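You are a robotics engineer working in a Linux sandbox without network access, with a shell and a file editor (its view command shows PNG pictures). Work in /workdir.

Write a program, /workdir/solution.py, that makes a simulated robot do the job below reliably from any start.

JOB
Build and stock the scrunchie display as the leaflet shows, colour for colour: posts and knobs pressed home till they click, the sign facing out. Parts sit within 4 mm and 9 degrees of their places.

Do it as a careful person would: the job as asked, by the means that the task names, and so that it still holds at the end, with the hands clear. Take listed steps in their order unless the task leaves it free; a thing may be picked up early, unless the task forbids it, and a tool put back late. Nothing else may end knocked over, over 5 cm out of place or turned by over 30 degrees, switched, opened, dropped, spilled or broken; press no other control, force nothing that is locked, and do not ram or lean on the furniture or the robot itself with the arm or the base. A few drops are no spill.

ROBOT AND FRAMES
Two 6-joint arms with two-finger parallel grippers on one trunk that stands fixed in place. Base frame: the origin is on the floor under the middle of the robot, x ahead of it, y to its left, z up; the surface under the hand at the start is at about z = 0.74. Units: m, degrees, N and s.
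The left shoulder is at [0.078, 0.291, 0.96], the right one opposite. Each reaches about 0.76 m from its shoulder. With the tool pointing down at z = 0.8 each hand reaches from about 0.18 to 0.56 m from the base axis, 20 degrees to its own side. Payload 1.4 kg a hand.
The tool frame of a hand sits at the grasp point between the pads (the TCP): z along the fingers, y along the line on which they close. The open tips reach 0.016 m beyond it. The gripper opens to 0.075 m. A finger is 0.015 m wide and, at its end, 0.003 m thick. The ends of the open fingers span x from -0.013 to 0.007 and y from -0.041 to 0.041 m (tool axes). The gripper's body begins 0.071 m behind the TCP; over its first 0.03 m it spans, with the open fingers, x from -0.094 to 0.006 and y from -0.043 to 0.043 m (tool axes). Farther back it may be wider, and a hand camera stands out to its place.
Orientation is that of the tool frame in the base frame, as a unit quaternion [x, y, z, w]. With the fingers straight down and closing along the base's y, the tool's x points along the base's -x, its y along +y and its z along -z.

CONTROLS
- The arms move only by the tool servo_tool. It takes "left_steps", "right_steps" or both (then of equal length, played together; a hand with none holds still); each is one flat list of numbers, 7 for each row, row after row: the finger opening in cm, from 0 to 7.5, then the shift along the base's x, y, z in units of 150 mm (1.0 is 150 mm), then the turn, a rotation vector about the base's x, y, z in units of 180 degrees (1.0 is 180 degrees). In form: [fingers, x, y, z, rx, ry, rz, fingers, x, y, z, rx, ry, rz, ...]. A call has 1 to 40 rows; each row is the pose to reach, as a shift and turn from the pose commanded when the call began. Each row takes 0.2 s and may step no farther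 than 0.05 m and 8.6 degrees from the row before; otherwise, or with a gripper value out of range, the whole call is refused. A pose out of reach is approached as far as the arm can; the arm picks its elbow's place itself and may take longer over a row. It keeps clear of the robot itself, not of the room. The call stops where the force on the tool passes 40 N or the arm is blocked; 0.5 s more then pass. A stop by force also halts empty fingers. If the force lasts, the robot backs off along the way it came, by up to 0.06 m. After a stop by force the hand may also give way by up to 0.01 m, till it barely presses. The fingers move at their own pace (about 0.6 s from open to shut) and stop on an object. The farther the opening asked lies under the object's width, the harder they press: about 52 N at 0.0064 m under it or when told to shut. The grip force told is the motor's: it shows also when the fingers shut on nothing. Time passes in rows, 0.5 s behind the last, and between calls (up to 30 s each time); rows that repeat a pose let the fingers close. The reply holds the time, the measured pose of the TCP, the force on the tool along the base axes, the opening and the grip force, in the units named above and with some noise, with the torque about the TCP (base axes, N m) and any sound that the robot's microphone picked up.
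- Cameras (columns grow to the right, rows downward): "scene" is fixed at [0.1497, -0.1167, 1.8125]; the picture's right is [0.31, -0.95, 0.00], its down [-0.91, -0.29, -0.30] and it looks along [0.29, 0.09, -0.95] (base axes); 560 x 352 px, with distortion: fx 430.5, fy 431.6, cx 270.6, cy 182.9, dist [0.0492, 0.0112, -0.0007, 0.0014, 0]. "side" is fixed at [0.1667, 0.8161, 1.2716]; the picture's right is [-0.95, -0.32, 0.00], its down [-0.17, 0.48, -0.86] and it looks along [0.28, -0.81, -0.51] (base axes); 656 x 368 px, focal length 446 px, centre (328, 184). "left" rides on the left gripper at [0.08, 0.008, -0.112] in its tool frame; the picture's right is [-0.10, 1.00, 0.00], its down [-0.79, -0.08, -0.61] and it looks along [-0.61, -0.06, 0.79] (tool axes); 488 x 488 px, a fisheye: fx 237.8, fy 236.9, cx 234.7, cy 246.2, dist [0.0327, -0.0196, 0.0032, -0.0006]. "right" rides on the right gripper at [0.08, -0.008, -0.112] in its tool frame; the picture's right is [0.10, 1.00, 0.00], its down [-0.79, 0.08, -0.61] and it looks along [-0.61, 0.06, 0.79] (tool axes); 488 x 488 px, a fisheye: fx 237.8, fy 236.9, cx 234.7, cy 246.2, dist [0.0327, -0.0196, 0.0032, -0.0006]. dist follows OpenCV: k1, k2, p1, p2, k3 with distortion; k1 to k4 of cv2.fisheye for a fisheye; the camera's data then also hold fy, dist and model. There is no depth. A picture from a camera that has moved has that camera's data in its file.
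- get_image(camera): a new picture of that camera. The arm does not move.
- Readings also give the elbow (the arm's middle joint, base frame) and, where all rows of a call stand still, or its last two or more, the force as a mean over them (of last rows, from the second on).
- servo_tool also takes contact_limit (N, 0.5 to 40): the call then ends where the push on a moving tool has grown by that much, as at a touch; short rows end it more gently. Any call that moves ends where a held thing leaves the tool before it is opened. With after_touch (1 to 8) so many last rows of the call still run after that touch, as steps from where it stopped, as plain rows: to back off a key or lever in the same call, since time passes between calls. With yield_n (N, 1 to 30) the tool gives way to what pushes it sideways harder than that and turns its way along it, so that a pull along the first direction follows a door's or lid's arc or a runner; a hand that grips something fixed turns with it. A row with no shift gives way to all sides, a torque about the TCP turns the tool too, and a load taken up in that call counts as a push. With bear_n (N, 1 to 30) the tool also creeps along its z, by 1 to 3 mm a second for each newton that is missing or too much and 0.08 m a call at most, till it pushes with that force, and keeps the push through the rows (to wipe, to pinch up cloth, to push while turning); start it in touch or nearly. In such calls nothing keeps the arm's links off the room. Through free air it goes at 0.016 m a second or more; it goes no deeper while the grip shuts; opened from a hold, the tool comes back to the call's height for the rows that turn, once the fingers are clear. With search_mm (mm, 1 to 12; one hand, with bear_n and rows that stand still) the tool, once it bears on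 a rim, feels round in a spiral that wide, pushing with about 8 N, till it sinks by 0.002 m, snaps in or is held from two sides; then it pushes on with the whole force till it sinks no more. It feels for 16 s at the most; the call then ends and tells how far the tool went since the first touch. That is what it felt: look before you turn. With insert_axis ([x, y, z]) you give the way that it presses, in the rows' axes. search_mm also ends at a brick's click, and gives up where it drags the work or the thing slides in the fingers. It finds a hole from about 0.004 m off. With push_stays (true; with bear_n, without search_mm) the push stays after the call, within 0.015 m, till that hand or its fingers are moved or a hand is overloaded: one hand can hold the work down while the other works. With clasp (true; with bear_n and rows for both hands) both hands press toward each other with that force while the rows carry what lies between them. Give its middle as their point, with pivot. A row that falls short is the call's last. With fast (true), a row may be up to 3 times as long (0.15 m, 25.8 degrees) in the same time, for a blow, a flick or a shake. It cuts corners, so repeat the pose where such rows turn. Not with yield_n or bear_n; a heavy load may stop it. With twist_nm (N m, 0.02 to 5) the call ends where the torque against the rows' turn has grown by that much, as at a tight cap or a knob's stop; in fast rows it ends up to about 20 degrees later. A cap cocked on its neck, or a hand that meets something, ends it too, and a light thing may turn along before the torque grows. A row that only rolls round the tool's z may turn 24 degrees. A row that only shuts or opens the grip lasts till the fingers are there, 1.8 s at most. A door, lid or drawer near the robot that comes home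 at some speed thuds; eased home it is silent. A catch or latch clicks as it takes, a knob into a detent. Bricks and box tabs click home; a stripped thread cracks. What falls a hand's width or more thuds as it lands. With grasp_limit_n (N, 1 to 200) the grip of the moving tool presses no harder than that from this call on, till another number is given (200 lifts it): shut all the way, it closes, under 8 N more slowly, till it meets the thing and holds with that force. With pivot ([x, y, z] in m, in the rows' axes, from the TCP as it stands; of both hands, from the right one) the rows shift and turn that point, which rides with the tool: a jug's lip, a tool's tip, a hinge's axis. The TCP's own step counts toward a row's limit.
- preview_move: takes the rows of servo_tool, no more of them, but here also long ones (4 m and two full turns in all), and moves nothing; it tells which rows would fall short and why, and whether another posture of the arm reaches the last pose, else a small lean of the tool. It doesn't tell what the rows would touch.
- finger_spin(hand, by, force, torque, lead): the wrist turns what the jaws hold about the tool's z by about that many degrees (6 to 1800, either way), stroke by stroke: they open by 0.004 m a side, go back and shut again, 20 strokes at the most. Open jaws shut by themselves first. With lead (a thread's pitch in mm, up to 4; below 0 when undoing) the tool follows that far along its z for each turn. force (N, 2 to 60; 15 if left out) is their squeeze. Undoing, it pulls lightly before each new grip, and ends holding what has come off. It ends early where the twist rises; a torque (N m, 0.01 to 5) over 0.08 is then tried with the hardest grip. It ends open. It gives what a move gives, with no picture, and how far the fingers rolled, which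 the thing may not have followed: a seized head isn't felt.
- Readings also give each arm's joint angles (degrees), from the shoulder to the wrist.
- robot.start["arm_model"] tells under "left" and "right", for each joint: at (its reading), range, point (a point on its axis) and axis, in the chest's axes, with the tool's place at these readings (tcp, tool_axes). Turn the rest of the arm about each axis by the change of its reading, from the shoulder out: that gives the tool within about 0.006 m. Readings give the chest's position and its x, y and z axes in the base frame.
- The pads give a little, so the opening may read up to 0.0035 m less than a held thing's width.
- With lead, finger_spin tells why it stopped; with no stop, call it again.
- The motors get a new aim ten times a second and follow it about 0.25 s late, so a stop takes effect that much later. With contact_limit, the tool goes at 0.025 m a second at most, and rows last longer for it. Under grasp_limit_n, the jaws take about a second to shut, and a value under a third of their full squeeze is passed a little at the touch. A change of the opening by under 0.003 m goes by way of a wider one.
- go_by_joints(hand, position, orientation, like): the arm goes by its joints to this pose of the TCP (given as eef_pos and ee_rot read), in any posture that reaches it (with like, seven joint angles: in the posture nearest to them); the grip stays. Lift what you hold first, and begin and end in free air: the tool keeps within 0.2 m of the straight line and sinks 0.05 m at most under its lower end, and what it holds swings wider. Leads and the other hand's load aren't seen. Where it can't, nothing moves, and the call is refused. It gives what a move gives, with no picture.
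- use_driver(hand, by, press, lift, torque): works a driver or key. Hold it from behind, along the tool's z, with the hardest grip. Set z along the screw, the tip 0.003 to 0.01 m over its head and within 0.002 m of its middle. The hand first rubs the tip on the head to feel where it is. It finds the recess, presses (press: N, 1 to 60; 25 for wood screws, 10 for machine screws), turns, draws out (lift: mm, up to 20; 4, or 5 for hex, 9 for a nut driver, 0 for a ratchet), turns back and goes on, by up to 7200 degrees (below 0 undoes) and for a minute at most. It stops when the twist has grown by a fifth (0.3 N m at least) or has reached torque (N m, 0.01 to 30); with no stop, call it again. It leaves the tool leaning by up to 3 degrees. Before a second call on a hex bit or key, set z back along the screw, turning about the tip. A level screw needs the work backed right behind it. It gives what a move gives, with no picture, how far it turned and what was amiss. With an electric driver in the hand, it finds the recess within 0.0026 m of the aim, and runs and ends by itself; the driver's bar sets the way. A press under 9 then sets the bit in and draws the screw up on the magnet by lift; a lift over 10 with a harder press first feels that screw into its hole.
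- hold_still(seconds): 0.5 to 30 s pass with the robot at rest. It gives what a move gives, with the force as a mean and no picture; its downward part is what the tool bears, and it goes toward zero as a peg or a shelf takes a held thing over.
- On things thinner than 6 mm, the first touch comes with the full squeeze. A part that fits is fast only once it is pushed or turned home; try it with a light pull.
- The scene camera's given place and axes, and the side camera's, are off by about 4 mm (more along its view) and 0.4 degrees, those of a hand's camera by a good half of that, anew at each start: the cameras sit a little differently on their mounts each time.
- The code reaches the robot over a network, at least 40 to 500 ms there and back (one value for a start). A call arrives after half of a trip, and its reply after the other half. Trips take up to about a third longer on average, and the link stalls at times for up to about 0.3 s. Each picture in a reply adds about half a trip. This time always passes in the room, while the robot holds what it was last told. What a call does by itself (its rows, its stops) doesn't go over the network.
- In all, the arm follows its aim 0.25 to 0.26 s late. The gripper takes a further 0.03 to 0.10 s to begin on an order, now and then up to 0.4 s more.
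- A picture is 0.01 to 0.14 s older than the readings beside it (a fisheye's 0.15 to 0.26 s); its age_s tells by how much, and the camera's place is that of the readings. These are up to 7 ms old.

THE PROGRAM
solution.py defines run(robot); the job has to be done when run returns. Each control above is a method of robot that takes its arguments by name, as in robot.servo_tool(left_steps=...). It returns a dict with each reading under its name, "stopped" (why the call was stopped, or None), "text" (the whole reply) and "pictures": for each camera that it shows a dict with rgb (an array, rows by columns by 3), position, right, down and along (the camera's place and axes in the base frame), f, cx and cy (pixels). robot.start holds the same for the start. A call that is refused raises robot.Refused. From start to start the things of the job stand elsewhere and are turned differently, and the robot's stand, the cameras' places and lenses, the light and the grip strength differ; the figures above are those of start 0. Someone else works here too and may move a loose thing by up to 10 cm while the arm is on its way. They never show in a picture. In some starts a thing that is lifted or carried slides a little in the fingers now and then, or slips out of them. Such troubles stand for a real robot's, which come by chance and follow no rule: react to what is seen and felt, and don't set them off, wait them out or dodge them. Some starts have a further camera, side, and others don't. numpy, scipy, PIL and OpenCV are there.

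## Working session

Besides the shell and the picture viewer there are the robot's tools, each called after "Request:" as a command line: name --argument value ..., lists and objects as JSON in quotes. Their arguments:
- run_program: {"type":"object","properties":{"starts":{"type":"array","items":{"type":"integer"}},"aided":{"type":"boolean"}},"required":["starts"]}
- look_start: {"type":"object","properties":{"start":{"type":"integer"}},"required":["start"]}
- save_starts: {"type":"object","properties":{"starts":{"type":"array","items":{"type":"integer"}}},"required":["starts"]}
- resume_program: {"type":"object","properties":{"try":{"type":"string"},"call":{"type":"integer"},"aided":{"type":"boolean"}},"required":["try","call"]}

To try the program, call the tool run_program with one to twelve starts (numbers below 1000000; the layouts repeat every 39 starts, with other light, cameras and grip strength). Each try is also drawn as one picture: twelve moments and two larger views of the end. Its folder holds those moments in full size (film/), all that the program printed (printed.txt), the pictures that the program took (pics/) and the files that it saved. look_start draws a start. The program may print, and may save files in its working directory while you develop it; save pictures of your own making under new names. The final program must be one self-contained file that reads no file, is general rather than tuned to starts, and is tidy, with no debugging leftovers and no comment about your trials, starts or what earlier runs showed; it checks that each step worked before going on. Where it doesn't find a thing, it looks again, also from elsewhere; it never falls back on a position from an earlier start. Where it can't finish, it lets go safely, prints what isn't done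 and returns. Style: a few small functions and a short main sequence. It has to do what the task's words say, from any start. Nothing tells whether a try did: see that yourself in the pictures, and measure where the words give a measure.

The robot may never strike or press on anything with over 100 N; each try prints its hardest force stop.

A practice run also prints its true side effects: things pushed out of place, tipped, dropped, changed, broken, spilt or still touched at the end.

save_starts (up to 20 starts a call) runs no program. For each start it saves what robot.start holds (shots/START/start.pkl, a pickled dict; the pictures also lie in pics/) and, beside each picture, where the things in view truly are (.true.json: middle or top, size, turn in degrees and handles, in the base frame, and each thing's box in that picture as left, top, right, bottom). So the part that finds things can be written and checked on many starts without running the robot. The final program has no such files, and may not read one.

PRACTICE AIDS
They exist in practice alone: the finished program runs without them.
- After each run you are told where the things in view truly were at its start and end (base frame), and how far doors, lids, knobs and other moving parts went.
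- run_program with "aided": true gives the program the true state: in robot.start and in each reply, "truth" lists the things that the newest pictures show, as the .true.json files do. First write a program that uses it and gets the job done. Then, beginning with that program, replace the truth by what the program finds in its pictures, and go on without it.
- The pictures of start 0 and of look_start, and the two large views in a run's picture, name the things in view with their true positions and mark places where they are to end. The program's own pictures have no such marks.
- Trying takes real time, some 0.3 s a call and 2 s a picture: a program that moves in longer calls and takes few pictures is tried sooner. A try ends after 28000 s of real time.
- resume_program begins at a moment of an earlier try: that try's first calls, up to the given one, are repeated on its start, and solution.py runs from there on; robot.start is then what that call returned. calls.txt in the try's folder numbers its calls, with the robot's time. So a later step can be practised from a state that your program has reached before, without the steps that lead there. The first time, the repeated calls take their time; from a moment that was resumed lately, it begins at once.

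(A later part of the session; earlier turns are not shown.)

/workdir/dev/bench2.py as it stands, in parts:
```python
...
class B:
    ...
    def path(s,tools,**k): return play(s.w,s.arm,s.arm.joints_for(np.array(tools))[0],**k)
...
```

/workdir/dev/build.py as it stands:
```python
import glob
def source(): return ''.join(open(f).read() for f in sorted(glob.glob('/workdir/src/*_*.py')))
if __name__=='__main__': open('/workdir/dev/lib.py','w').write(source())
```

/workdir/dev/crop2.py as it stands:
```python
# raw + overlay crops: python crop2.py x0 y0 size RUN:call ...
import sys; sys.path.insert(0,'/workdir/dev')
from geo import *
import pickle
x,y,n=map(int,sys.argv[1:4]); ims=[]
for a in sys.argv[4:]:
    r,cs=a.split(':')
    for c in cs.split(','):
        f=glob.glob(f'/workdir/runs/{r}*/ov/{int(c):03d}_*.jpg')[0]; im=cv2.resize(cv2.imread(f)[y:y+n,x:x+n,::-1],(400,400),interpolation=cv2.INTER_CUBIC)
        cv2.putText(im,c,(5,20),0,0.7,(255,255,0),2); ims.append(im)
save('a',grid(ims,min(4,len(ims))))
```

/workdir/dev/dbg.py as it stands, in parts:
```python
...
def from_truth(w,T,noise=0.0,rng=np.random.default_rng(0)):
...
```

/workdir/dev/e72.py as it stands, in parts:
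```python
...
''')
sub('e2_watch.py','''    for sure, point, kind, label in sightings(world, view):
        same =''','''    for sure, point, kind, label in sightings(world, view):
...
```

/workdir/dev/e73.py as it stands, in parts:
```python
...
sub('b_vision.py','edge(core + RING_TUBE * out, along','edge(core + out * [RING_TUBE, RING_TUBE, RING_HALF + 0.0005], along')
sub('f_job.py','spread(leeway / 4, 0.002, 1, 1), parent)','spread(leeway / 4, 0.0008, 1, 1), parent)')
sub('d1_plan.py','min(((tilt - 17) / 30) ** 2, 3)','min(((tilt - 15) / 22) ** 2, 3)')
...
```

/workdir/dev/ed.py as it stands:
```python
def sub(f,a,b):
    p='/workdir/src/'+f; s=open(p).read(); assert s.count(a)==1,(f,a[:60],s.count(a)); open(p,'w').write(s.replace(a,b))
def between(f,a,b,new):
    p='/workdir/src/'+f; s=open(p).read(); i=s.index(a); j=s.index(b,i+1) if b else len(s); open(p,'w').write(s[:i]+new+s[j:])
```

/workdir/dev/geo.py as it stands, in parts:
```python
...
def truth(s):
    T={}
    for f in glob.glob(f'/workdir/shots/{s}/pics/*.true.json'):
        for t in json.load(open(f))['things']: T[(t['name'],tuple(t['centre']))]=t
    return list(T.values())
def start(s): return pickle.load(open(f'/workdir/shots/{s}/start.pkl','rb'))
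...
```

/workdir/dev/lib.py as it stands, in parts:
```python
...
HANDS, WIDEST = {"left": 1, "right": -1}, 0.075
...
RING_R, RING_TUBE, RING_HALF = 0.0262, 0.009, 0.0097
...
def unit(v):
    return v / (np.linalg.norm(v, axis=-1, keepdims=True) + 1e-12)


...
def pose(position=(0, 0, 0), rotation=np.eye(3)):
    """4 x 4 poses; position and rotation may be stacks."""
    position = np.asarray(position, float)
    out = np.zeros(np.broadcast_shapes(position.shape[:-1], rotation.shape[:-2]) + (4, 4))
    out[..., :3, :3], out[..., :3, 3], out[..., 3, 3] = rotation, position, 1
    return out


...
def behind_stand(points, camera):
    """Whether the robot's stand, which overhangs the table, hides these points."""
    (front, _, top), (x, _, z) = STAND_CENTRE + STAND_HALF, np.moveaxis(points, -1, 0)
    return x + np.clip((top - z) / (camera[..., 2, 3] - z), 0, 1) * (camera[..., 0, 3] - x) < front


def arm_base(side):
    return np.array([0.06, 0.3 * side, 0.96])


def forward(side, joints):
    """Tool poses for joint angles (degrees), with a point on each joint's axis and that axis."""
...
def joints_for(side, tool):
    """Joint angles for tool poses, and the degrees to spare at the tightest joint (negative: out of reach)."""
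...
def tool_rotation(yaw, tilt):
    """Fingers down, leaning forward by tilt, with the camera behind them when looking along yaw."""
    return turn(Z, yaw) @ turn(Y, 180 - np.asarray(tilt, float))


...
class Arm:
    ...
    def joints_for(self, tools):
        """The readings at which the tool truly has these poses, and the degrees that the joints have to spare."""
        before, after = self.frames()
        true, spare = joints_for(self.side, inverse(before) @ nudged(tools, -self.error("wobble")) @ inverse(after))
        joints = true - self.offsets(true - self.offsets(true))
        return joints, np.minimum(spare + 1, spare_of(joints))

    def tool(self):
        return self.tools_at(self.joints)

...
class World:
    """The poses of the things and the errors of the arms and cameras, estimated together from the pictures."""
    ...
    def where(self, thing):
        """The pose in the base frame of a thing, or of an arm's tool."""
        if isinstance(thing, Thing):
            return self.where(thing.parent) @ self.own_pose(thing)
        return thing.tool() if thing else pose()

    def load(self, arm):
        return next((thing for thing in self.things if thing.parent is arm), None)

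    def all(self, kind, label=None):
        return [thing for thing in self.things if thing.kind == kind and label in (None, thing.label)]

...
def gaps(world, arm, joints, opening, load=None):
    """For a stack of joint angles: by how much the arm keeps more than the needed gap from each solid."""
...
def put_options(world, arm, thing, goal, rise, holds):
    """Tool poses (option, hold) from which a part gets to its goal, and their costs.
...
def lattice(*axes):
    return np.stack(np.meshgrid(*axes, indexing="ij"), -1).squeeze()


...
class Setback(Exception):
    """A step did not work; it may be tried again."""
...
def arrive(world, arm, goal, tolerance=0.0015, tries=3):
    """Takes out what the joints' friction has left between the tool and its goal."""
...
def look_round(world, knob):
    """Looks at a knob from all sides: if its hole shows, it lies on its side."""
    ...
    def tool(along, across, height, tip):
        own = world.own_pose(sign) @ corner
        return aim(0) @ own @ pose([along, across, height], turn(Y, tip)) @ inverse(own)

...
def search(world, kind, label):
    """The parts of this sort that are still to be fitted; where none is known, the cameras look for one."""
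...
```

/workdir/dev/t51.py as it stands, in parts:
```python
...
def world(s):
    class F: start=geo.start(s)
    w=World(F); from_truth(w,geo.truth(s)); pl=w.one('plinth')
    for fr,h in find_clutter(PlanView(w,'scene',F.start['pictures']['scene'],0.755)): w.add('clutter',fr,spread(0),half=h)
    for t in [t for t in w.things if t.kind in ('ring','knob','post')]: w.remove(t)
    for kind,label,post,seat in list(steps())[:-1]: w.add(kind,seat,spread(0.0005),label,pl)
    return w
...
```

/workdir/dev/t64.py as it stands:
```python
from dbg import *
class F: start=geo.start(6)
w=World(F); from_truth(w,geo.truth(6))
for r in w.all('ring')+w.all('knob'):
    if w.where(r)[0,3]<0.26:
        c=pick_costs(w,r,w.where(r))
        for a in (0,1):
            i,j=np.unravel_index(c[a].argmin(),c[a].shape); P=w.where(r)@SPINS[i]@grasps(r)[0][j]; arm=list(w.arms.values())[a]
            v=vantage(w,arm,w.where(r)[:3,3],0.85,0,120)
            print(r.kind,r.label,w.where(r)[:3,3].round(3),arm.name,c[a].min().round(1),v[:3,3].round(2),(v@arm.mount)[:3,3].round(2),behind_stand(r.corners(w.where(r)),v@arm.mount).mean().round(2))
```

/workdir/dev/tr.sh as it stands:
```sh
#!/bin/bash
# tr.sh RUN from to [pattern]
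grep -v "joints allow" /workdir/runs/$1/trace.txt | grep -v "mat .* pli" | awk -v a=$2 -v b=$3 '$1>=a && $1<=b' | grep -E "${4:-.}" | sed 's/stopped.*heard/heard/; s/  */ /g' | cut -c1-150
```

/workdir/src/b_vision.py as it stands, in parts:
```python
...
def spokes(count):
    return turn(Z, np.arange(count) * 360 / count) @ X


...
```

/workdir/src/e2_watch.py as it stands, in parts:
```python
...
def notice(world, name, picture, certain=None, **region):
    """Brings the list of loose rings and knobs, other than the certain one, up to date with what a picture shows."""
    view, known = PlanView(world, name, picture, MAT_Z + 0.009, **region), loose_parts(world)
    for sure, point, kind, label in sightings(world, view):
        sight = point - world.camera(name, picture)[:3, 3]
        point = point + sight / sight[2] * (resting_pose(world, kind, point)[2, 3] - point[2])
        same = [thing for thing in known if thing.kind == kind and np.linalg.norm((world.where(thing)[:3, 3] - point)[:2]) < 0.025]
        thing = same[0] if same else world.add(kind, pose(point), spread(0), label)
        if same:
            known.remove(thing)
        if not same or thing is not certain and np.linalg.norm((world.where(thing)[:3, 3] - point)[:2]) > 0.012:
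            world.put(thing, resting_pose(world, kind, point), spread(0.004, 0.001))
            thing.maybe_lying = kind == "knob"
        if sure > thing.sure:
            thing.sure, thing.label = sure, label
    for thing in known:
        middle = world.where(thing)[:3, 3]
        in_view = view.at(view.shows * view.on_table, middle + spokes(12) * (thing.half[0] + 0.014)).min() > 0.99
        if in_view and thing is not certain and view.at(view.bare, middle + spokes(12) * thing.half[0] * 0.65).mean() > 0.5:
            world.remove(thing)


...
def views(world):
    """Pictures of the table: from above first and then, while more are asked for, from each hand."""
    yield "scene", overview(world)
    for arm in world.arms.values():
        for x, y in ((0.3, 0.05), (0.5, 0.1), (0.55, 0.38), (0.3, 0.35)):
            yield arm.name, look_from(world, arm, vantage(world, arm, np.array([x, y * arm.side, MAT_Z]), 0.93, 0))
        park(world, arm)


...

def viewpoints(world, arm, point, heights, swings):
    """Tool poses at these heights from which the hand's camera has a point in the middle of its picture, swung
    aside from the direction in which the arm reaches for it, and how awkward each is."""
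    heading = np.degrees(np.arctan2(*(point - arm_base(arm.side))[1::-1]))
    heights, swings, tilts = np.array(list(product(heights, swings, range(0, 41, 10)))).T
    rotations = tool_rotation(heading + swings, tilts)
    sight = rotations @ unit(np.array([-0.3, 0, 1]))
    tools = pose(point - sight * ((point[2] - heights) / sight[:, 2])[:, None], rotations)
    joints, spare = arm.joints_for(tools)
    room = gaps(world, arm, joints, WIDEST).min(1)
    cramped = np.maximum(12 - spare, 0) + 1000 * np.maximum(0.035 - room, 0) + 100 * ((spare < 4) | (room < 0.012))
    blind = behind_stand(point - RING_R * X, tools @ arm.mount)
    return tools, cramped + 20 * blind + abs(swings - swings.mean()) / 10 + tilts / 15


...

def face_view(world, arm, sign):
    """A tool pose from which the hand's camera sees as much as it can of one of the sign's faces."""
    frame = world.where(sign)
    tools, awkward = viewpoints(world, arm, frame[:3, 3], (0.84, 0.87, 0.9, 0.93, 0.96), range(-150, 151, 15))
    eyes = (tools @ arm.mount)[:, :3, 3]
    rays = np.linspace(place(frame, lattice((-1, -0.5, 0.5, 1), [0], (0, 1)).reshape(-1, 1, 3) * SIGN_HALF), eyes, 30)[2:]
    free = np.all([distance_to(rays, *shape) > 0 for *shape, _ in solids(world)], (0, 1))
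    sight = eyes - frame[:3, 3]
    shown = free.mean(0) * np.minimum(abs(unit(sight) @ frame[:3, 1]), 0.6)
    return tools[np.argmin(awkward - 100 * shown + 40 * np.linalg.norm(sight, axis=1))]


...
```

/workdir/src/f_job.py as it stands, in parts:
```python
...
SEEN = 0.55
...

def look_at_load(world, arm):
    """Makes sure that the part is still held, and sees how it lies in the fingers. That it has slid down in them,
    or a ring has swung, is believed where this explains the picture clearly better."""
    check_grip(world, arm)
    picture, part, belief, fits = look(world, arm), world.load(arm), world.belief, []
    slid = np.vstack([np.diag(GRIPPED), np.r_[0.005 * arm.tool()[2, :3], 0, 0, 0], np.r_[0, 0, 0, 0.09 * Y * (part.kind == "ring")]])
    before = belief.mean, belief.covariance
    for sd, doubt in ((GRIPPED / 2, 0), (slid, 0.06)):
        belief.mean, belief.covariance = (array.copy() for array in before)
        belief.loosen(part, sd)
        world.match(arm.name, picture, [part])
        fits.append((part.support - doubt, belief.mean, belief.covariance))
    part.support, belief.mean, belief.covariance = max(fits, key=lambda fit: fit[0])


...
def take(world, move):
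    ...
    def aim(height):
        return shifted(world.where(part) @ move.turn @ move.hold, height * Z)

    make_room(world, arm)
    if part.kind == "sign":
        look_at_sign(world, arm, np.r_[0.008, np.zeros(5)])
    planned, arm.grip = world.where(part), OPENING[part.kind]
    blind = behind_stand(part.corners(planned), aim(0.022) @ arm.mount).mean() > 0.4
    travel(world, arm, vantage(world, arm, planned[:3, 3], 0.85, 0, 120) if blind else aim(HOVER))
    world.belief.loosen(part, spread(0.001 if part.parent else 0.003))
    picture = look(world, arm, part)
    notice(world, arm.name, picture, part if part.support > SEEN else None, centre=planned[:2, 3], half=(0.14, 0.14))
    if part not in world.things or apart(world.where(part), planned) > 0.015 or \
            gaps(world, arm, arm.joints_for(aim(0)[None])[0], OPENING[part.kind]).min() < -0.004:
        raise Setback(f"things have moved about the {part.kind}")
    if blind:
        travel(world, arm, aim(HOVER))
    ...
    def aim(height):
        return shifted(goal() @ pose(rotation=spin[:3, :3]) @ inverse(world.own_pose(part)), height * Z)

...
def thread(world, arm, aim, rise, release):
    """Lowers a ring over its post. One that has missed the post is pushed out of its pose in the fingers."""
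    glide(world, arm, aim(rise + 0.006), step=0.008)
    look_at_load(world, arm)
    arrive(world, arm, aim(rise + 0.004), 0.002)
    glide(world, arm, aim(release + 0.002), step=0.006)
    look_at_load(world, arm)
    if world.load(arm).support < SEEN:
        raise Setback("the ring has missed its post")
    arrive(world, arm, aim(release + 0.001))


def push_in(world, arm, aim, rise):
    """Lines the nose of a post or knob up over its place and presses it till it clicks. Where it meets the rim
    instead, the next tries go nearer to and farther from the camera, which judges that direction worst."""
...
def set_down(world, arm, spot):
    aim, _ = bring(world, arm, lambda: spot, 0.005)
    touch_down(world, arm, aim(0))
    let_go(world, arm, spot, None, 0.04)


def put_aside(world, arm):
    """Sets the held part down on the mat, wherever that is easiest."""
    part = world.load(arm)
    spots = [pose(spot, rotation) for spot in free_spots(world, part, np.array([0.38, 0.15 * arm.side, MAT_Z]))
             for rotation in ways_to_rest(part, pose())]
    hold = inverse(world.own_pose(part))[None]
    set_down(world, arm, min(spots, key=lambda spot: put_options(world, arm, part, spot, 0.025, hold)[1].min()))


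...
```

Request:
run_program --starts '[25,24]' --aided true

```text
start 25: the program ran to its end; ended at 622 s after 380 calls; force stops 0; side effects: none; picture: runs/031_start25/film.png
truly, at the start (base frame, m): display plinth middle [0.524, 0.107, 0.766], turned -89.0 degrees; pink sample scrunchie middle [0.332, 0.29, 0.762], turned 176.0 degrees; green sample scrunchie middle [0.339, 0.033, 0.762], turned -8.0 degrees; green sample scrunchie middle [0.48, 0.469, 0.75], turned -62.0 degrees; cream sample scrunchie middle [0.328, -0.191, 0.762], turned -20.0 degrees; pink sample scrunchie middle [0.644, 0.374, 0.762], turned 20.0 degrees; gold sample scrunchie middle [0.317, -0.111, 0.762], turned -97.0 degrees; gold sample scrunchie middle [0.393, 0.114, 0.762], turned -157.0 degrees; green sample scrunchie middle [0.629, -0.14, 0.762], turned 28.0 degrees; cream sample scrunchie middle [0.441, 0.277, 0.762], turned -90.0 degrees; name sign middle [0.617, -0.045, 0.778], turned -90.0 degrees; short post middle [0.617, 0.12, 0.79], turned -90.0 degrees; post knob middle [0.435, -0.017, 0.764], turned 157.0 degrees; tall post middle [0.617, 0.06, 0.81], turned -90.0 degrees; post knob middle [0.619, -0.23, 0.764], turned 30.0 degrees; medium post middle [0.617, 0.18, 0.8], turned -90.0 degrees
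truly, at the end (base frame, m): display plinth middle [0.524, 0.107, 0.766], turned -89.0 degrees; pink sample scrunchie middle [0.539, 0.187, 0.79], turned -153.0 degrees; green sample scrunchie middle [0.54, 0.107, 0.79], turned 4.0 degrees; green sample scrunchie middle [0.539, 0.187, 0.809], turned -152.0 degrees; cream sample scrunchie middle [0.54, 0.106, 0.809], turned 18.0 degrees; pink sample scrunchie middle [0.539, 0.108, 0.829], turned -49.0 degrees; gold sample scrunchie middle [0.542, 0.028, 0.79], turned -35.0 degrees; gold sample scrunchie middle [0.54, 0.107, 0.848], turned -117.0 degrees; green sample scrunchie middle [0.541, 0.026, 0.809], turned 23.0 degrees; cream sample scrunchie middle [0.542, 0.027, 0.829], turned -99.0 degrees; name sign middle [0.617, -0.045, 0.778], turned -90.0 degrees; short post middle [0.539, 0.187, 0.798], turned -98.0 degrees; post knob middle [0.435, -0.017, 0.764], turned 157.0 degrees; tall post middle [0.54, 0.107, 0.818], turned -90.0 degrees; post knob middle [0.619, -0.23, 0.764], turned 30.0 degrees; medium post middle [0.541, 0.027, 0.808], turned -106.0 degrees
372 Setback: no free way for the arm
374 Setback: no free way for the arm
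376 Setback: no free way for the arm
378 Setback: no free way for the arm
380 Setback: no free way for the arm
calls 380 real 1005

start 24: the program ran to its end; ended at 692 s after 409 calls; force stops 0; side effects: none; picture: runs/031_start24/film.png
truly, at the start (base frame, m): display plinth middle [0.446, -0.011, 0.766], turned 159.0 degrees; pink sample scrunchie middle [0.357, 0.345, 0.76], turned 122.0 degrees; green sample scrunchie middle [0.524, -0.198, 0.762], turned 90.0 degrees; green sample scrunchie middle [0.456, 0.152, 0.762], turned -94.0 degrees; cream sample scrunchie middle [0.417, -0.414, 0.75], turned -154.0 degrees; pink sample scrunchie middle [0.638, 0.349, 0.759], turned -116.0 degrees; gold sample scrunchie middle [0.354, -0.17, 0.762], turned -107.0 degrees; gold sample scrunchie middle [0.676, 0.249, 0.762], turned -60.0 degrees; green sample scrunchie middle [0.557, -0.361, 0.762], turned -19.0 degrees; cream sample scrunchie middle [0.536, 0.25, 0.762], turned 137.0 degrees; name sign middle [0.617, -0.145, 0.778], turned -90.0 degrees; short post middle [0.617, 0.02, 0.79], turned -90.0 degrees; post knob middle [0.633, -0.396, 0.753], turned 12.0 degrees; tall post middle [0.617, -0.04, 0.81], turned -90.0 degrees; post knob middle [0.392, -0.326, 0.764], turned 90.0 degrees; medium post middle [0.617, 0.08, 0.8], turned -90.0 degrees
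truly, at the end (base frame, m): display plinth middle [0.446, -0.011, 0.766], turned 159.0 degrees; pink sample scrunchie middle [0.514, -0.055, 0.79], turned -12.0 degrees; green sample scrunchie middle [0.516, -0.055, 0.809], turned 109.0 degrees; green sample scrunchie middle [0.439, -0.026, 0.79], turned -114.0 degrees; cream sample scrunchie middle [0.44, -0.025, 0.809], turned -14.0 degrees; pink sample scrunchie middle [0.44, -0.027, 0.829], turned 104.0 degrees; gold sample scrunchie middle [0.366, 0.004, 0.79], turned -87.0 degrees; gold sample scrunchie middle [0.441, -0.027, 0.848], turned -61.0 degrees; green sample scrunchie middle [0.366, 0.004, 0.809], turned 109.0 degrees; cream sample scrunchie middle [0.367, 0.003, 0.829], turned 96.0 degrees; name sign middle [0.617, -0.145, 0.778], turned -90.0 degrees; short post middle [0.515, -0.055, 0.798], turned -121.0 degrees; post knob middle [0.633, -0.396, 0.753], turned 12.0 degrees; tall post middle [0.44, -0.026, 0.818], turned -101.0 degrees; post knob middle [0.392, -0.326, 0.764], turned 90.0 degrees; medium post middle [0.366, 0.003, 0.808], turned -112.0 degrees
396 Setback: no free way for the arm
403 Setback: no free way for the arm
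405 Setback: no free way for the arm
407 Setback: no free way for the arm
409 Setback: no free way for the arm
calls 409 real 1052
```

```bash
cd /workdir/dev; export OMP_NUM_THREADS=1 OPENBLAS_NUM_THREADS=1; ./tr.sh 031_start25 355 374; ./tr.sh 031_start24 384 404; grep -h MISS ../runs/031*/trace.txt | tr '\n' ';' | sed 's/  */ /g'; echo; python t68.py 031_start25 031_start24; ls ../runs/031_start25/snap | tail -3;  ls ../runs/031_start24/snap | tail -3
```

```text
355 left rin 0.76/0.9 [-0.2 -0.6 0.3][-0.1 -0. 0. ] err [ 2.2 -1.4 1.5] tilt 0/0
355 left rin 0.77/0.8 [-0.2 -0.5 0.4][-0.2 -0.3 0. ] err [ 2.3 -1.3 1.6] tilt 0/0
358 left rin 0.72/0.9 [-0.1 -0.2 -0.3][-0.1 0. 0. ] err [ 2.6 -4.1 1. ] tilt 0/0
358 left rin 0.76/0.9 [ 0. -0.7 -1. ][-0.4 1.4 0. ] err [ 2.7 -4.7 0.4] tilt 0/2
361 left rin 0.79/0.9 [-0.1 -0.3 -0.4][-0.1 0.1 0. ] err [ 2.7 -4.1 0.2] tilt 1/1
361 left rin 0.80/0.9 [ 0. -0.7 -1.2][-0.1 -0.3 -0. ] err [ 2.8 -4.5 -0.5] tilt 1/0
365 left rin 0.79/0.3 [ 0. -0. -0.2][0. 0. 0.] err [ 2.6 -4.4 -0.4] tilt 8/1
365 left rin 0.85/0.3 [ 0. -0.2 -1. ][ 0.2 -0.9 -0. ] err [ 2.7 -4.5 -1.1] tilt 8/0
370 left rin 0.86/0.4 [-0.3 -0.7 -0.1][-0.1 0.1 0. ] err [ 4.9 -3.5 -0.2] tilt 0/0
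372 PRINT Setback: no free way for the arm
374 sightings ['knob 0.76 0.438,-0.020', 'knob 0.69 0.624,-0.236', 'knob 0.59 0.506,-0.054']
374 PRINT Setback: no free way for the arm
387 right kno 0.85/1.0 [-0.6 0.8 -0.3][0. 0. 0.] err [-3.9 -2.6 -0.3] tilt 0/0
390 right kno 0.83/1.0 [-1.4 -1.2 -0.4][0. 0. 0.] err [-5.3 -3.8 -0.7] tilt 0/0
393 right kno 0.85/1.0 [ 1.6 -1.1 -0.3][0. 0. 0.] err [-3.8 -4.9 -1.1] tilt 0/0
396 right kno 0.86/1.0 [-0.5 -1. -0.3][0. 0. 0.] err [-4.3 -5.9 -1.3] tilt 0/0
396 PRINT Setback: no free way for the arm
403 sightings ['knob 0.85 0.388,-0.330', 'knob 0.51 0.624,-0.396', 'knob 0.34 0.304,-0.316']
403 PRINT Setback: no free way for the arm
 89 MISS [-2. -0. -5.] [-2. -0. -5.];123 MISS [-1. 3. -4.] [-1. 3. -4.];276 MISS [-2. 0. -6.] [-2. 0. -6.];296 MISS [-2. 1. 5.] [-2. 1. 5.];352 MISS [-2. -1. -7.] [-2. -1. -7.];368 MISS [2. 1. 8.] [2. 1. 8.]; 99 MISS [-1. 1. -6.] [-1. 1. -6.];152 MISS [-0. 3. -4.] [-0. 3. -4.];
031_start25 131l t16 f-1.2 s0.2 | 135l t16 f-0.6 s-0.0 | 158l t31 f-0.2 s-1.4 | 161l t30 f0.0 s-1.0 | 184l t26 f-0.6 s0.9 | 189l t26 f-0.8 s0.1 | 211l t15 f0.2 s0.1 | 216l t14 f-0.5 s0.6 | 240l t30 f-0.3 s0.6 | 244l t29 f-0.5 s-0.3 | 270r t43 f-3.1 s0.4 | 273r t44 f2.1 s0.0 | 302l t30 f0.1 s0.1 | 308l t30 f1.1 s0.2 | 333l t31 f-0.4 s0.3 | 338l t30 f-0.3 s-0.3 | 361l t30 f-2.6 s-0.9 | 365l t30 f-2.8 s-1.3
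031_start24 141l t29 f1.8 s0.1 | 144l t30 f1.4 s0.2 | 167l t30 f-0.8 s0.5 | 171l t29 f-0.7 s0.3 | 198l t30 f0.1 s-0.6 | 201l t30 f-1.0 s-1.0 | 225r t15 f-0.7 s0.3 | 228r t15 f-1.1 s0.9 | 255r t15 f-1.6 s1.0 | 258r t14 f-1.1 s1.0 | 282r t16 f-5.3 s-0.3 | 286r t15 f-4.3 s0.9 | 315l t42 f-0.8 s-0.4 | 319l t45 f5.1 s-0.2 | 343l t14 f-0.3 s-0.3 | 346l t14 f-0.1 s-1.1 | 374l t42 f-1.5 s0.1 | 377l t42 f-1.4 s0.1
361_left.pkl
365_left.pkl
370_left.pkl
390_right.pkl
393_right.pkl
396_right.pkl
```

```bash
cd /workdir/dev; export OMP_NUM_THREADS=1 OPENBLAS_NUM_THREADS=1; cat > t72.py <<'EOF'
import glob,pickle,sys,re,numpy as np,lib
from lib import *
np.set_printoptions(suppress=True,precision=3,linewidth=150)
class R: pass
def fake_play(w,arm,path,**k):
    arm.joints=np.array(path[-1]); arm.read_tool=arm.command=forward(arm.side,arm.joints)[0]; return {'stopped':None}
lib.play=fake_play; lib.stay=lambda *a,**k:None
_route=lib.route
def route(w,arm,goal):
    try: return _route(w,arm,goal)
    except Setback:
        names=['table','leaflet']+[t.kind for t in w.things if not t.held]+['stand','sight']
        for n,T in (('from',arm.tool()),('to',goal)):
            j,s=arm.joints_for(T[None]); g=gaps(w,arm,j,0.075)[0]; print(arm.name,n,T[:3,3],j.round(),s.round(),names[g.argmin()],g.min().round(3))
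        tb=sys.exc_info()[2].tb_next.tb_frame.f_locals
        for m,way in tb['ways']:
            g=gaps(w,arm,way,0.075); k=np.unravel_index(g.argmin(),g.shape); print(round(m,3),len(way),k[0],names[k[1]],g.min().round(3),end=' | ')
        print(); raise
lib.route=route
for f in ('031_start25/snap/370_left','031_start24/snap/396_right'):
    w,name,pic,T=pickle.load(open(f'/workdir/runs/{f}.pkl','rb')); lib.picture_from=lambda w,n:pic; lib.look=lambda *a:pic
    try:
        for k in search(w,'knob',None):
            if k.maybe_lying and not ('24' in f and abs(w.where(k)[0,3]-0.39)<0.02): print('knob',w.where(k)[:3,3],k.sure); look_round(w,k)
    except Setback as e: print(e)
EOF
python t72.py
```

```text
knob [ 0.621 -0.235  0.764] 0.793455
right from [ 0.199 -0.499  0.979] [[-49.  -3. 109.  71.  91.  -1.]] [17.] sight 0.079
right to [ 0.589 -0.172  0.81 ] [[ 21.  81.  14.  84. 131.  85.]] [-12.] ring 0.033
-0.024 21 19 mat -0.002 | -0.024 21 20 mat -0.002 | -0.024 22 21 mat -0.002 | -0.024 23 22 mat -0.002 | -0.024 24 23 mat -0.002 | -0.024 24 23 mat -0.002 | -0.024 25 24 mat -0.002 | -0.024 27 26 mat -0.002 | -0.024 29 28 mat -0.002 | 
no free way for the arm
knob [ 0.624 -0.398  0.752] 0.5412258
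right from [ 0.387 -0.366  0.807] [[-13.  26. 112.  44.  71. -97.]] [21.] knob 0.034
right to [ 0.613 -0.338  0.81 ] [[  1.  80.  14.  80. 120.  81.]] [-10.] mat 0.042
-0.027 30 26 mat -0.002 | -0.022 30 29 mat -0.002 | -0.022 32 31 mat -0.002 | -0.022 34 33 mat -0.002 | -0.022 37 36 mat -0.002 | -0.022 38 37 mat -0.002 | -0.022 40 39 mat -0.002 | -0.022 42 41 mat -0.002 | -0.022 43 42 mat -0.002 | 
no free way for the arm
```

```bash
cd /workdir/dev; export OMP_NUM_THREADS=1 OPENBLAS_NUM_THREADS=1; cat > e74.py <<'EOF'
from ed import *
between('e2_watch.py','def viewpoints(','def face_view(','''def viewpoints(world, arm, point, heights, swing=0):
    """Tool poses at these heights from which the hand's camera has a point in the middle of its picture, and how
    awkward each is. The wish is to be swung aside by swing from the direction in which the arm reaches for it."""
    heading = np.degrees(np.arctan2(*(point - arm_base(arm.side))[1::-1]))
    heights, swings, tilts = lattice(heights, range(-150, 151, 10), range(0, 41, 10)).reshape(-1, 3).T
    rotations = tool_rotation(heading + swings, tilts)
    sight = rotations @ unit(np.array([-0.3, 0, 1]))
    tools = pose(point - sight * ((point[2] - heights) / sight[:, 2])[:, None], rotations)
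    joints, spare = arm.joints_for(tools)
    room = gaps(world, arm, joints, WIDEST).min(1)
    cramped = np.maximum(12 - spare, 0) + 1000 * np.maximum(0.035 - room, 0) + 100 * ((spare < 4) | (room < 0.012))
    return tools, cramped + 25 * behind_stand(point - RING_R * X, tools @ arm.mount) + abs(swings - swing) / 6 + tilts / 15


def vantage(world, arm, point, height, swing=0):
    tools, awkward = viewpoints(world, arm, point, height + np.array([0, 0.04, 0.08]), swing)
    return tools[np.argmin(awkward + 100 * tools[:, 2, 3])]


''')
sub('e2_watch.py','(0.84, 0.87, 0.9, 0.93, 0.96), range(-150, 151, 15))','(0.84, 0.87, 0.9, 0.93, 0.96))')
sub('e2_watch.py','0.93, 0))\n        park','0.93))\n        park')
sub('f_job.py','0.85, 0, 120) if','0.85) if')
sub('f_job.py','''    set_down(world, arm, min(spots, key=lambda spot: put_options(world, arm, part, spot, 0.025, hold)[1].min()))
''','''    part.maybe_lying = part.kind == "knob"
    set_down(world, arm, min(spots, key=lambda spot: put_options(world, arm, part, spot, 0.025, hold)[1].min()))
''')
EOF
python e74.py; python build.py; python t64.py | cut -c1-110 | head -3; cat > t73.py <<'EOF'
from dbg import *
for s in range(39):
    class F: start=geo.start(s)
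    w=World(F); from_truth(w,geo.truth(s)); out=[]
    for k in w.all('knob'):
        p=w.where(k)[:3,3]; arm=w.arms['left' if p[1]>0 else 'right']; dirs=[]; bad=0
        for sw in (-110,-40,40,110):
            v=vantage(w,arm,p,0.81,sw); j,sp=arm.joints_for(v[None]); bad+=sp[0]<4 or gaps(w,arm,j,0.075).min()<0.012
            dirs.append(unit(p-(v@arm.mount)[:3,3]))
        cov=(spokes(72)@np.array(dirs).T).max(1)
        if bad or cov.min()<0.35: out.append(f"{p[0]:.2f},{p[1]:.2f} bad{bad} {(cov<0.35).mean():.2f}")
    if out: print(s,*out,end=' | ')
EOF
python t73.py
```

```text
0 0.39,-0.38 bad0 0.12 0.28,-0.08 bad0 0.17 | 1 0.34,-0.02 bad0 0.15 0.57,0.08 bad0 0.33 | 2 0.29,-0.07 bad0 0.15 0.45,-0.13 bad0 0.12 | 3 0.60,-0.22 bad0 0.28 0.31,-0.20 bad0 0.15 | 4 0.34,-0.38 bad0 0.14 0.55,-0.22 bad0 0.18 | 5 0.23,0.09 bad0 0.32 0.30,-0.14 bad0 0.15 | 6 0.37,-0.41 bad0 0.15 0.41,0.01 bad0 0.18 | 7 0.31,-0.22 bad0 0.15 0.62,-0.27 bad0 0.39 | 8 0.39,-0.25 bad0 0.17 0.25,0.04 bad0 0.26 | 9 0.31,-0.15 bad0 0.15 0.36,-0.19 bad0 0.15 | 10 0.48,-0.32 bad0 0.10 0.37,-0.23 bad0 0.15 | 11 0.50,0.11 bad0 0.17 0.53,-0.11 bad0 0.15 | 12 0.28,-0.32 bad0 0.17 0.25,0.03 bad0 0.28 | 13 0.31,-0.28 bad0 0.14 0.34,-0.10 bad0 0.15 | 14 0.37,-0.31 bad0 0.14 0.44,-0.31 bad0 0.10 | 15 0.38,-0.23 bad0 0.15 0.26,-0.25 bad0 0.22 | 16 0.28,0.01 bad0 0.17 0.36,-0.12 bad0 0.15 | 17 0.35,-0.07 bad0 0.14 0.37,-0.21 bad0 0.15 | 18 0.25,-0.01 bad0 0.15 0.24,-0.09 bad0 0.28 | 19 0.48,0.00 bad0 0.22 0.35,-0.31 bad0 0.14 | 20 0.35,-0.34 bad0 0.15 0.27,-0.25 bad0 0.17 | 21 0.47,0.17 bad0 0.21 0.56,-0.14 bad0 0.25 | 22 0.49,-0.35 bad0 0.18 0.63,-0.24 bad0 0.29 | 23 0.40,-0.12 bad0 0.15 0.42,-0.24 bad0 0.15 | 24 0.63,-0.40 bad0 0.28 0.39,-0.33 bad0 0.15 | 25 0.43,-0.02 bad0 0.21 0.62,-0.23 bad0 0.29 | 26 0.39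,-0.38 bad0 0.15 0.37,-0.22 bad0 0.15 | 27 0.47,-0.06 bad0 0.15 0.28,-0.04 bad0 0.17 | 28 0.47,-0.31 bad0 0.15 0.36,-0.37 bad0 0.14 | 29 0.57,-0.23 bad0 0.21 0.50,-0.17 bad0 0.15 | 30 0.34,-0.35 bad0 0.19 0.64,-0.32 bad0 0.29 | 31 0.31,-0.10 bad0 0.15 0.38,-0.31 bad0 0.15 | 32 0.53,-0.31 bad0 0.22 0.22,-0.18 bad0 0.42 | 33 0.27,-0.25 bad0 0.19 0.35,-0.22 bad0 0.15 | 34 0.29,-0.07 bad0 0.17 0.37,-0.38 bad0 0.14 | 35 0.51,-0.25 bad0 0.15 0.51,-0.35 bad0 0.14 | 36 0.49,-0.10 bad0 0.18 0.53,-0.45 bad0 0.14 | 37 0.31,0.07 bad0 0.15 0.54,-0.22 bad0 0.10 | 38 0.52,-0.19 bad0 0.18 0.24,-0.10 bad0 0.33 | Traceback (most recent call last):
  File "/workdir/dev/t64.py", line 9, in <module>
    v=vantage(w,arm,w.where(r)[:3,3],0.85,0,120)
TypeError: vantage() takes from 4 to 5 positional arguments but 6 were given
```

```bash
cd /workdir/dev; export OMP_NUM_THREADS=1 OPENBLAS_NUM_THREADS=1; ./tr.sh 031_start24 262 324 | awk '{k=$1$2$3} k!=p{print} {p=k}' | grep -v sight; grep -E "^ ?(282|286|315|319) .*mat" ../runs/031_start24/trace.txt | cut -c1-120;  python crop2.py 170 150 520 031_start24:267,282,315,319
```

```text
262 right rin 0.71/0.4 [0.3 1. 0.3][ 0.1 -0. 0. ] err [-2.6 -3. 0.4] tilt 0/0
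262 plan_move ring green at [ 0.533 -0.369 0.762] cost 4.0 right tilt 15 direct
265 right rin 0.64/1.0 [10. 3.3 0.2][0. 0. 0.] err [-14.2 -4.5 -0.1] tilt 0/0
268 right rin 0.63/1.0 [ 0.9 -0.1 0.1][0. 0. 0.] err [-13.3 -4.6 -0. ] tilt 0/0
270 servo right {'grasp_limit_n': 8} heard None w 0.0523 F [1.9, -1.6, 0.8] []
273 right rin 0.76/0.8 [ 1.8 -0.5 1.3][0.1 0.3 0. ] err [-10.6 -3. 1.4] tilt 0/0
276 MISS [-2. 0. -6.] [-2. 0. -6.]
279 right rin 0.77/0.8 [-0.4 0.6 0.1][-0.2 -0. -0. ] err [-2.4 -8.6 2.6] tilt 0/0
282 right rin 0.77/0.8 [-0.3 0.3 -0. ][-0.1 0.1 -0. ] err [-1.8 -7.9 2.5] tilt 0/0
286 right rin 0.76/0.2 [-0. -0. 0.1][ 0. 0. -0.] err [-3.2 -7.3 2.2] tilt 4/1
293 right rin 0.73/0.4 [0.1 0.5 0.2][ 0. 0.1 -0. ] err [-3.6 -3.5 0.3] tilt 0/0
293 plan_move ring pink at [0.64 0.347 0.759] cost 8.6 left tilt 42 direct
296 MISS [-2. 1. 5.] [-2. 1. 5.]
300 left rin 0.82/1.0 [-1.6 -0.3 0. ][0. 0. 0.] err [ 0.4 -2.4 0.7] tilt 26/24
303 left rin 0.78/1.0 [-0.1 -0.2 -0. ][0. 0. 0.] err [ 0.2 -2.7 0.6] tilt 26/24
306 servo left {'grasp_limit_n': 8} heard None w 0.0534 F [1.0, 0.0, -0.5] []
309 left rin 0.83/0.9 [0.1 0.4 0.6][-0.1 -0. 0. ] err [-1.1 -3.5 0.6] tilt 24/24
312 left rin 0.80/0.9 [-0.1 -0.1 0.2][0.2 0. 0. ] err [-3.7 -3. 0.2] tilt 0/1
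315 left rin 0.81/0.9 [-0.1 0. 0.2][-0. 0. 0.] err [-3.8 -2.9 0.3] tilt 0/1
319 left rin 0.10/0.6 [ 0.1 0.1 -0. ][-0.1 0. -0. ] err [-0.8 -7.9 -7.7] tilt 27/2
282     right [ 0.3  0.6 -0.6][-0.1 -0.  -0. ] mat 0.71/0.3  pli 0.70/0.6  rac 0.82/0.3 
286     right [ 0.9 -1.3 -0.6][-0.1 -0.2 -0.1] mat 0.70/0.1  pli 0.74/0.4  rac 0.00/0.0 
315     left [ 0.3  0.1 -0.6][-0.1 -0.1  0.1] mat 0.69/0.3  pli 0.77/0.6  rac 0.86/0.9 
319     left [ 0.4 -0.3  0.9][-0.1 -0.2  0.1] mat 0.61/0.2  pli 0.79/0.6  rac 0.84/0.8 Traceback (most recent call last):
  File "/workdir/dev/crop2.py", line 9, in <module>
    f=glob.glob(f'/workdir/runs/{r}*/ov/{int(c):03d}_*.jpg')[0]; im=cv2.resize(cv2.imread(f)[y:y+n,x:x+n,::-1],(400,400),interpolation=cv2.INTER_CUBIC)
      ~~~~~~~~~~~~~~~~~~~~~~~~~~~~~~~~~~~~~~~~~~~~~~~~~~~~~~^^^
IndexError: list index out of range
```

View /workdir/tmp/a.png

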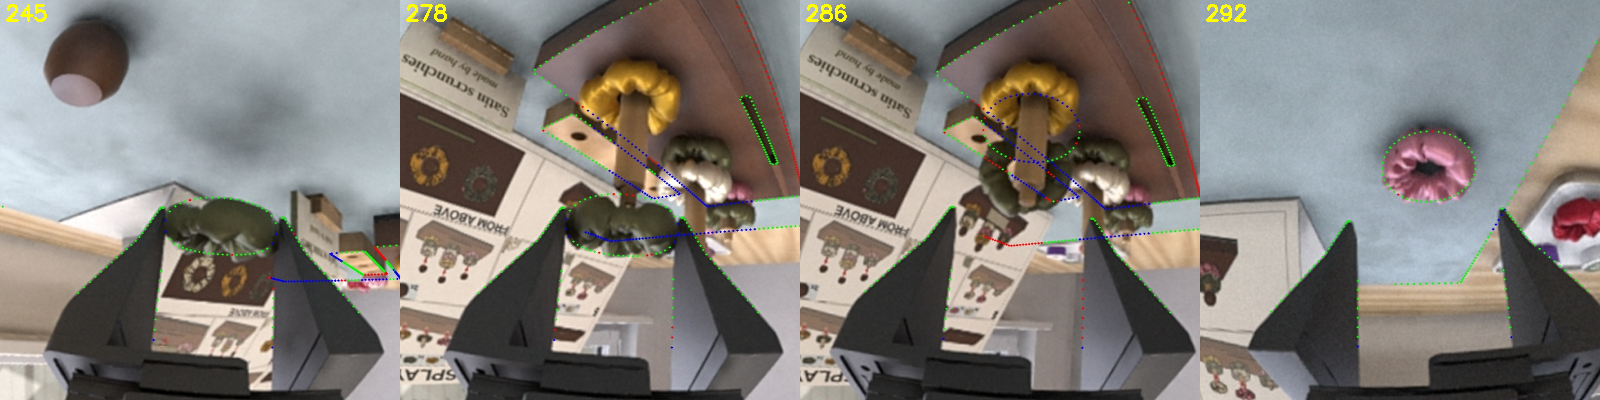

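```bash
cd /workdir/dev; export OMP_NUM_THREADS=1 OPENBLAS_NUM_THREADS=1; ./tr.sh 031_start24 0 325 "^319 left rin|sightings" | grep -E "^319|green" | cut -c1-150 | tail -7; grep -E "^ ?[0-9]+ sightings" ../runs/031_start24/trace.txt | grep -o "^ *[0-9]* \|green[^']*-0.3[0-9]*" | tr '\n' ' ' | cut -c1-400; echo; for r in 031_start24 031_start25; do ./tr.sh $r 100 400 " rin " | awk '{split($4,a,"/"); if ($1==p && a[2]<0.7) printf "%s:%s,%s(t%s) ", $1,q,$4,$NF; p=$1; q=$4}'; echo; done; python crop2.py 170 100 560 031_start24:265,315,319,324 || ls ../runs/031_start24/ov | grep ^32
```

```text
 4 sightings ['gold 1.29 0.352,-0.172', 'green 1.22 0.522,-0.202', 'green 1.01 0.456,0.150', 'gold 1.00 0.676,0.246', 'green 1.00 0.552,-0.364', 'knob
 34 sightings ['gold 1.29 0.352,-0.174', 'green 1.24 0.522,-0.202', 'green 1.05 0.456,0.150', 'gold 0.98 0.676,0.246', 'green 0.97 0.554,-0.366', 'kno
152 sightings ['green 1.71 0.456,0.148']
210 sightings ['green 1.69 0.524,-0.200']
237 sightings ['knob 0.88 0.390,-0.331', 'cream 0.78 0.414,-0.411', 'green 0.33 0.534,-0.369']
265 sightings ['green 1.59 0.553,-0.367', 'knob 0.44 0.605,-0.393']
 34  green 0.97 0.554,-0.366  38   65   92  126  152  181  210  237  green 0.33 0.534,-0.369 265  green 1.59 0.553,-0.367 300  329  355  403  405  407  409  

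144:0.79/0.6,0.83/0.6(t3/2) 171:0.77/0.6,0.78/0.6(t2/0) 201:0.81/0.6,0.83/0.6(t1/3) 228:0.86/0.2,0.83/0.3(t0/1) 258:0.82/0.2,0.83/0.2(t1/1) 286:0.76/0.2,0.76/0.3(t4/0) 346:0.74/0.2,0.78/0.2(t1/1) 377:0.80/0.3,0.71/0.3(t0/2) 
135:0.81/0.6,0.83/0.6(t0/2) 161:0.82/0.6,0.83/0.6(t1/2) 189:0.81/0.6,0.83/0.6(t4/1) 216:0.74/0.3,0.73/0.2(t1/0) 244:0.59/0.3,0.64/0.3(t1/0) 273:0.75/0.5,0.79/0.6(t22/3) 308:0.83/0.3,0.82/0.3(t1/1) 338:0.82/0.3,0.82/0.3(t1/1) 365:0.79/0.3,0.85/0.3(t8/0) 
326_left.jpg
329_left.jpgTraceback (most recent call last):
  File "/workdir/dev/crop2.py", line 9, in <module>
    f=glob.glob(f'/workdir/runs/{r}*/ov/{int(c):03d}_*.jpg')[0]; im=cv2.resize(cv2.imread(f)[y:y+n,x:x+n,::-1],(400,400),interpolation=cv2.INTER_CUBIC)
      ~~~~~~~~~~~~~~~~~~~~~~~~~~~~~~~~~~~~~~~~~~~~~~~~~~~~~~^^^
IndexError: list index out of range
```

View /workdir/tmp/a.png

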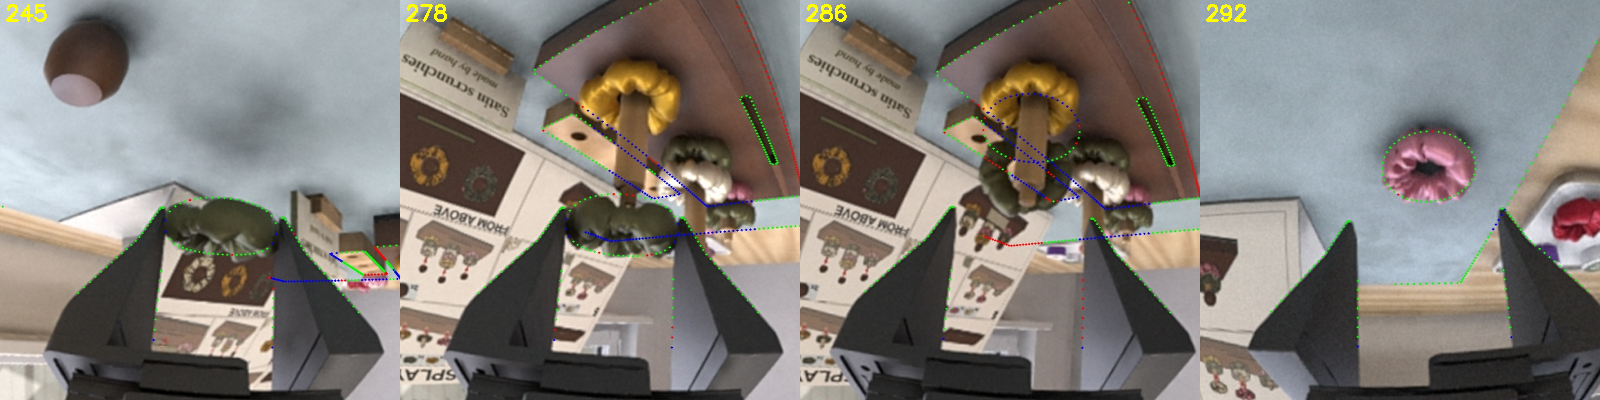

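```bash
cd /workdir/dev; export OMP_NUM_THREADS=1 OPENBLAS_NUM_THREADS=1; grep -E "^3(19|2[0-6]) " ../runs/031_start24/trace.txt | grep -v "mat 0" | cut -c1-130; python crop2.py 170 100 560 031_start24:265,315,319,326 && echo ok
```

```text
319     left  rin 0.10/0.6 [ 0.1  0.1 -0. ][-0.1  0.  -0. ] err [-0.8 -7.9 -7.7] tilt 27/2
319     left  rin 0.72/0.7 [0.1 0.1 9.4][-3.  -1.3 -0. ] err [-0.8 -7.9  1.8] tilt 27/5
326     left  rin 0.79/0.4 [-0.2 -0.2  0.2][-0.1 -0.  -0. ] err [-3.2 -2.5 -0.3] tilt 0/0
326 plan_move ring cream at [0.536 0.25  0.762] cost 3.9 left tilt 15 direct
ok
```

View /workdir/tmp/a.png

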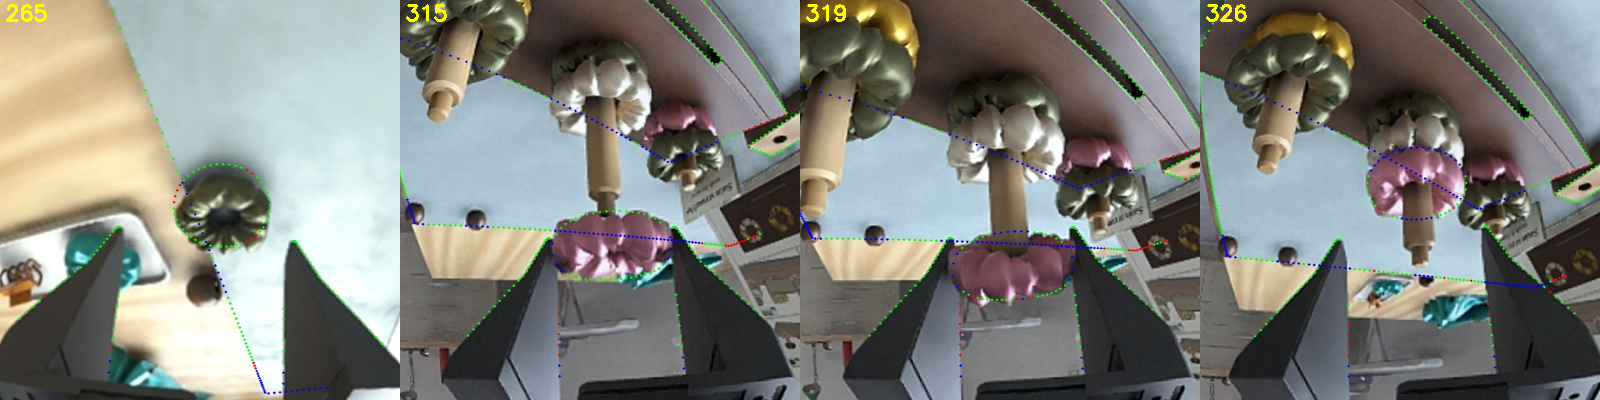

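```bash
cd /workdir/dev; export OMP_NUM_THREADS=1 OPENBLAS_NUM_THREADS=1; cat > e75.py <<'EOF'
from ed import *
sub('e2_watch.py','''        if not same or thing is not certain and np.linalg.norm((world.where(thing)[:3, 3] - point)[:2]) > 0.012:
''','''        off = np.linalg.norm((world.where(thing)[:3, 3] - point)[:2])
        if not same or sure > thing.sure / 2 and off > (0.006 if thing is certain and kind == "ring" else 0.012):
''')
sub('e2_watch.py','"""Brings the list of loose rings and knobs, other than the certain one, up to date with what a picture shows."""','"""Brings the list of loose rings and knobs up to date with what a picture shows; one may be certain to be there."""')
sub('f_job.py','''    look_at_load(world, arm)
    if world.load(arm).support < SEEN:
        raise Setback("the ring has missed its post")
    arrive(world, arm, aim(release + 0.001))
''','''    arrive(world, arm, aim(release + 0.001))
    look_at_load(world, arm)
    if world.load(arm).support < 0.45:
        raise Setback("the ring has missed its post")
''')
EOF
python e75.py; python build.py; python t72.py
```

```text
knob [ 0.621 -0.235  0.764] 0.793455
knob [ 0.437 -0.019  0.764] 0.7584375
knob [ 0.505 -0.055  0.764] 0.6298449
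knob [ 0.624 -0.398  0.752] 0.5412258
knob [ 0.305 -0.315  0.764] 0.3244604
```

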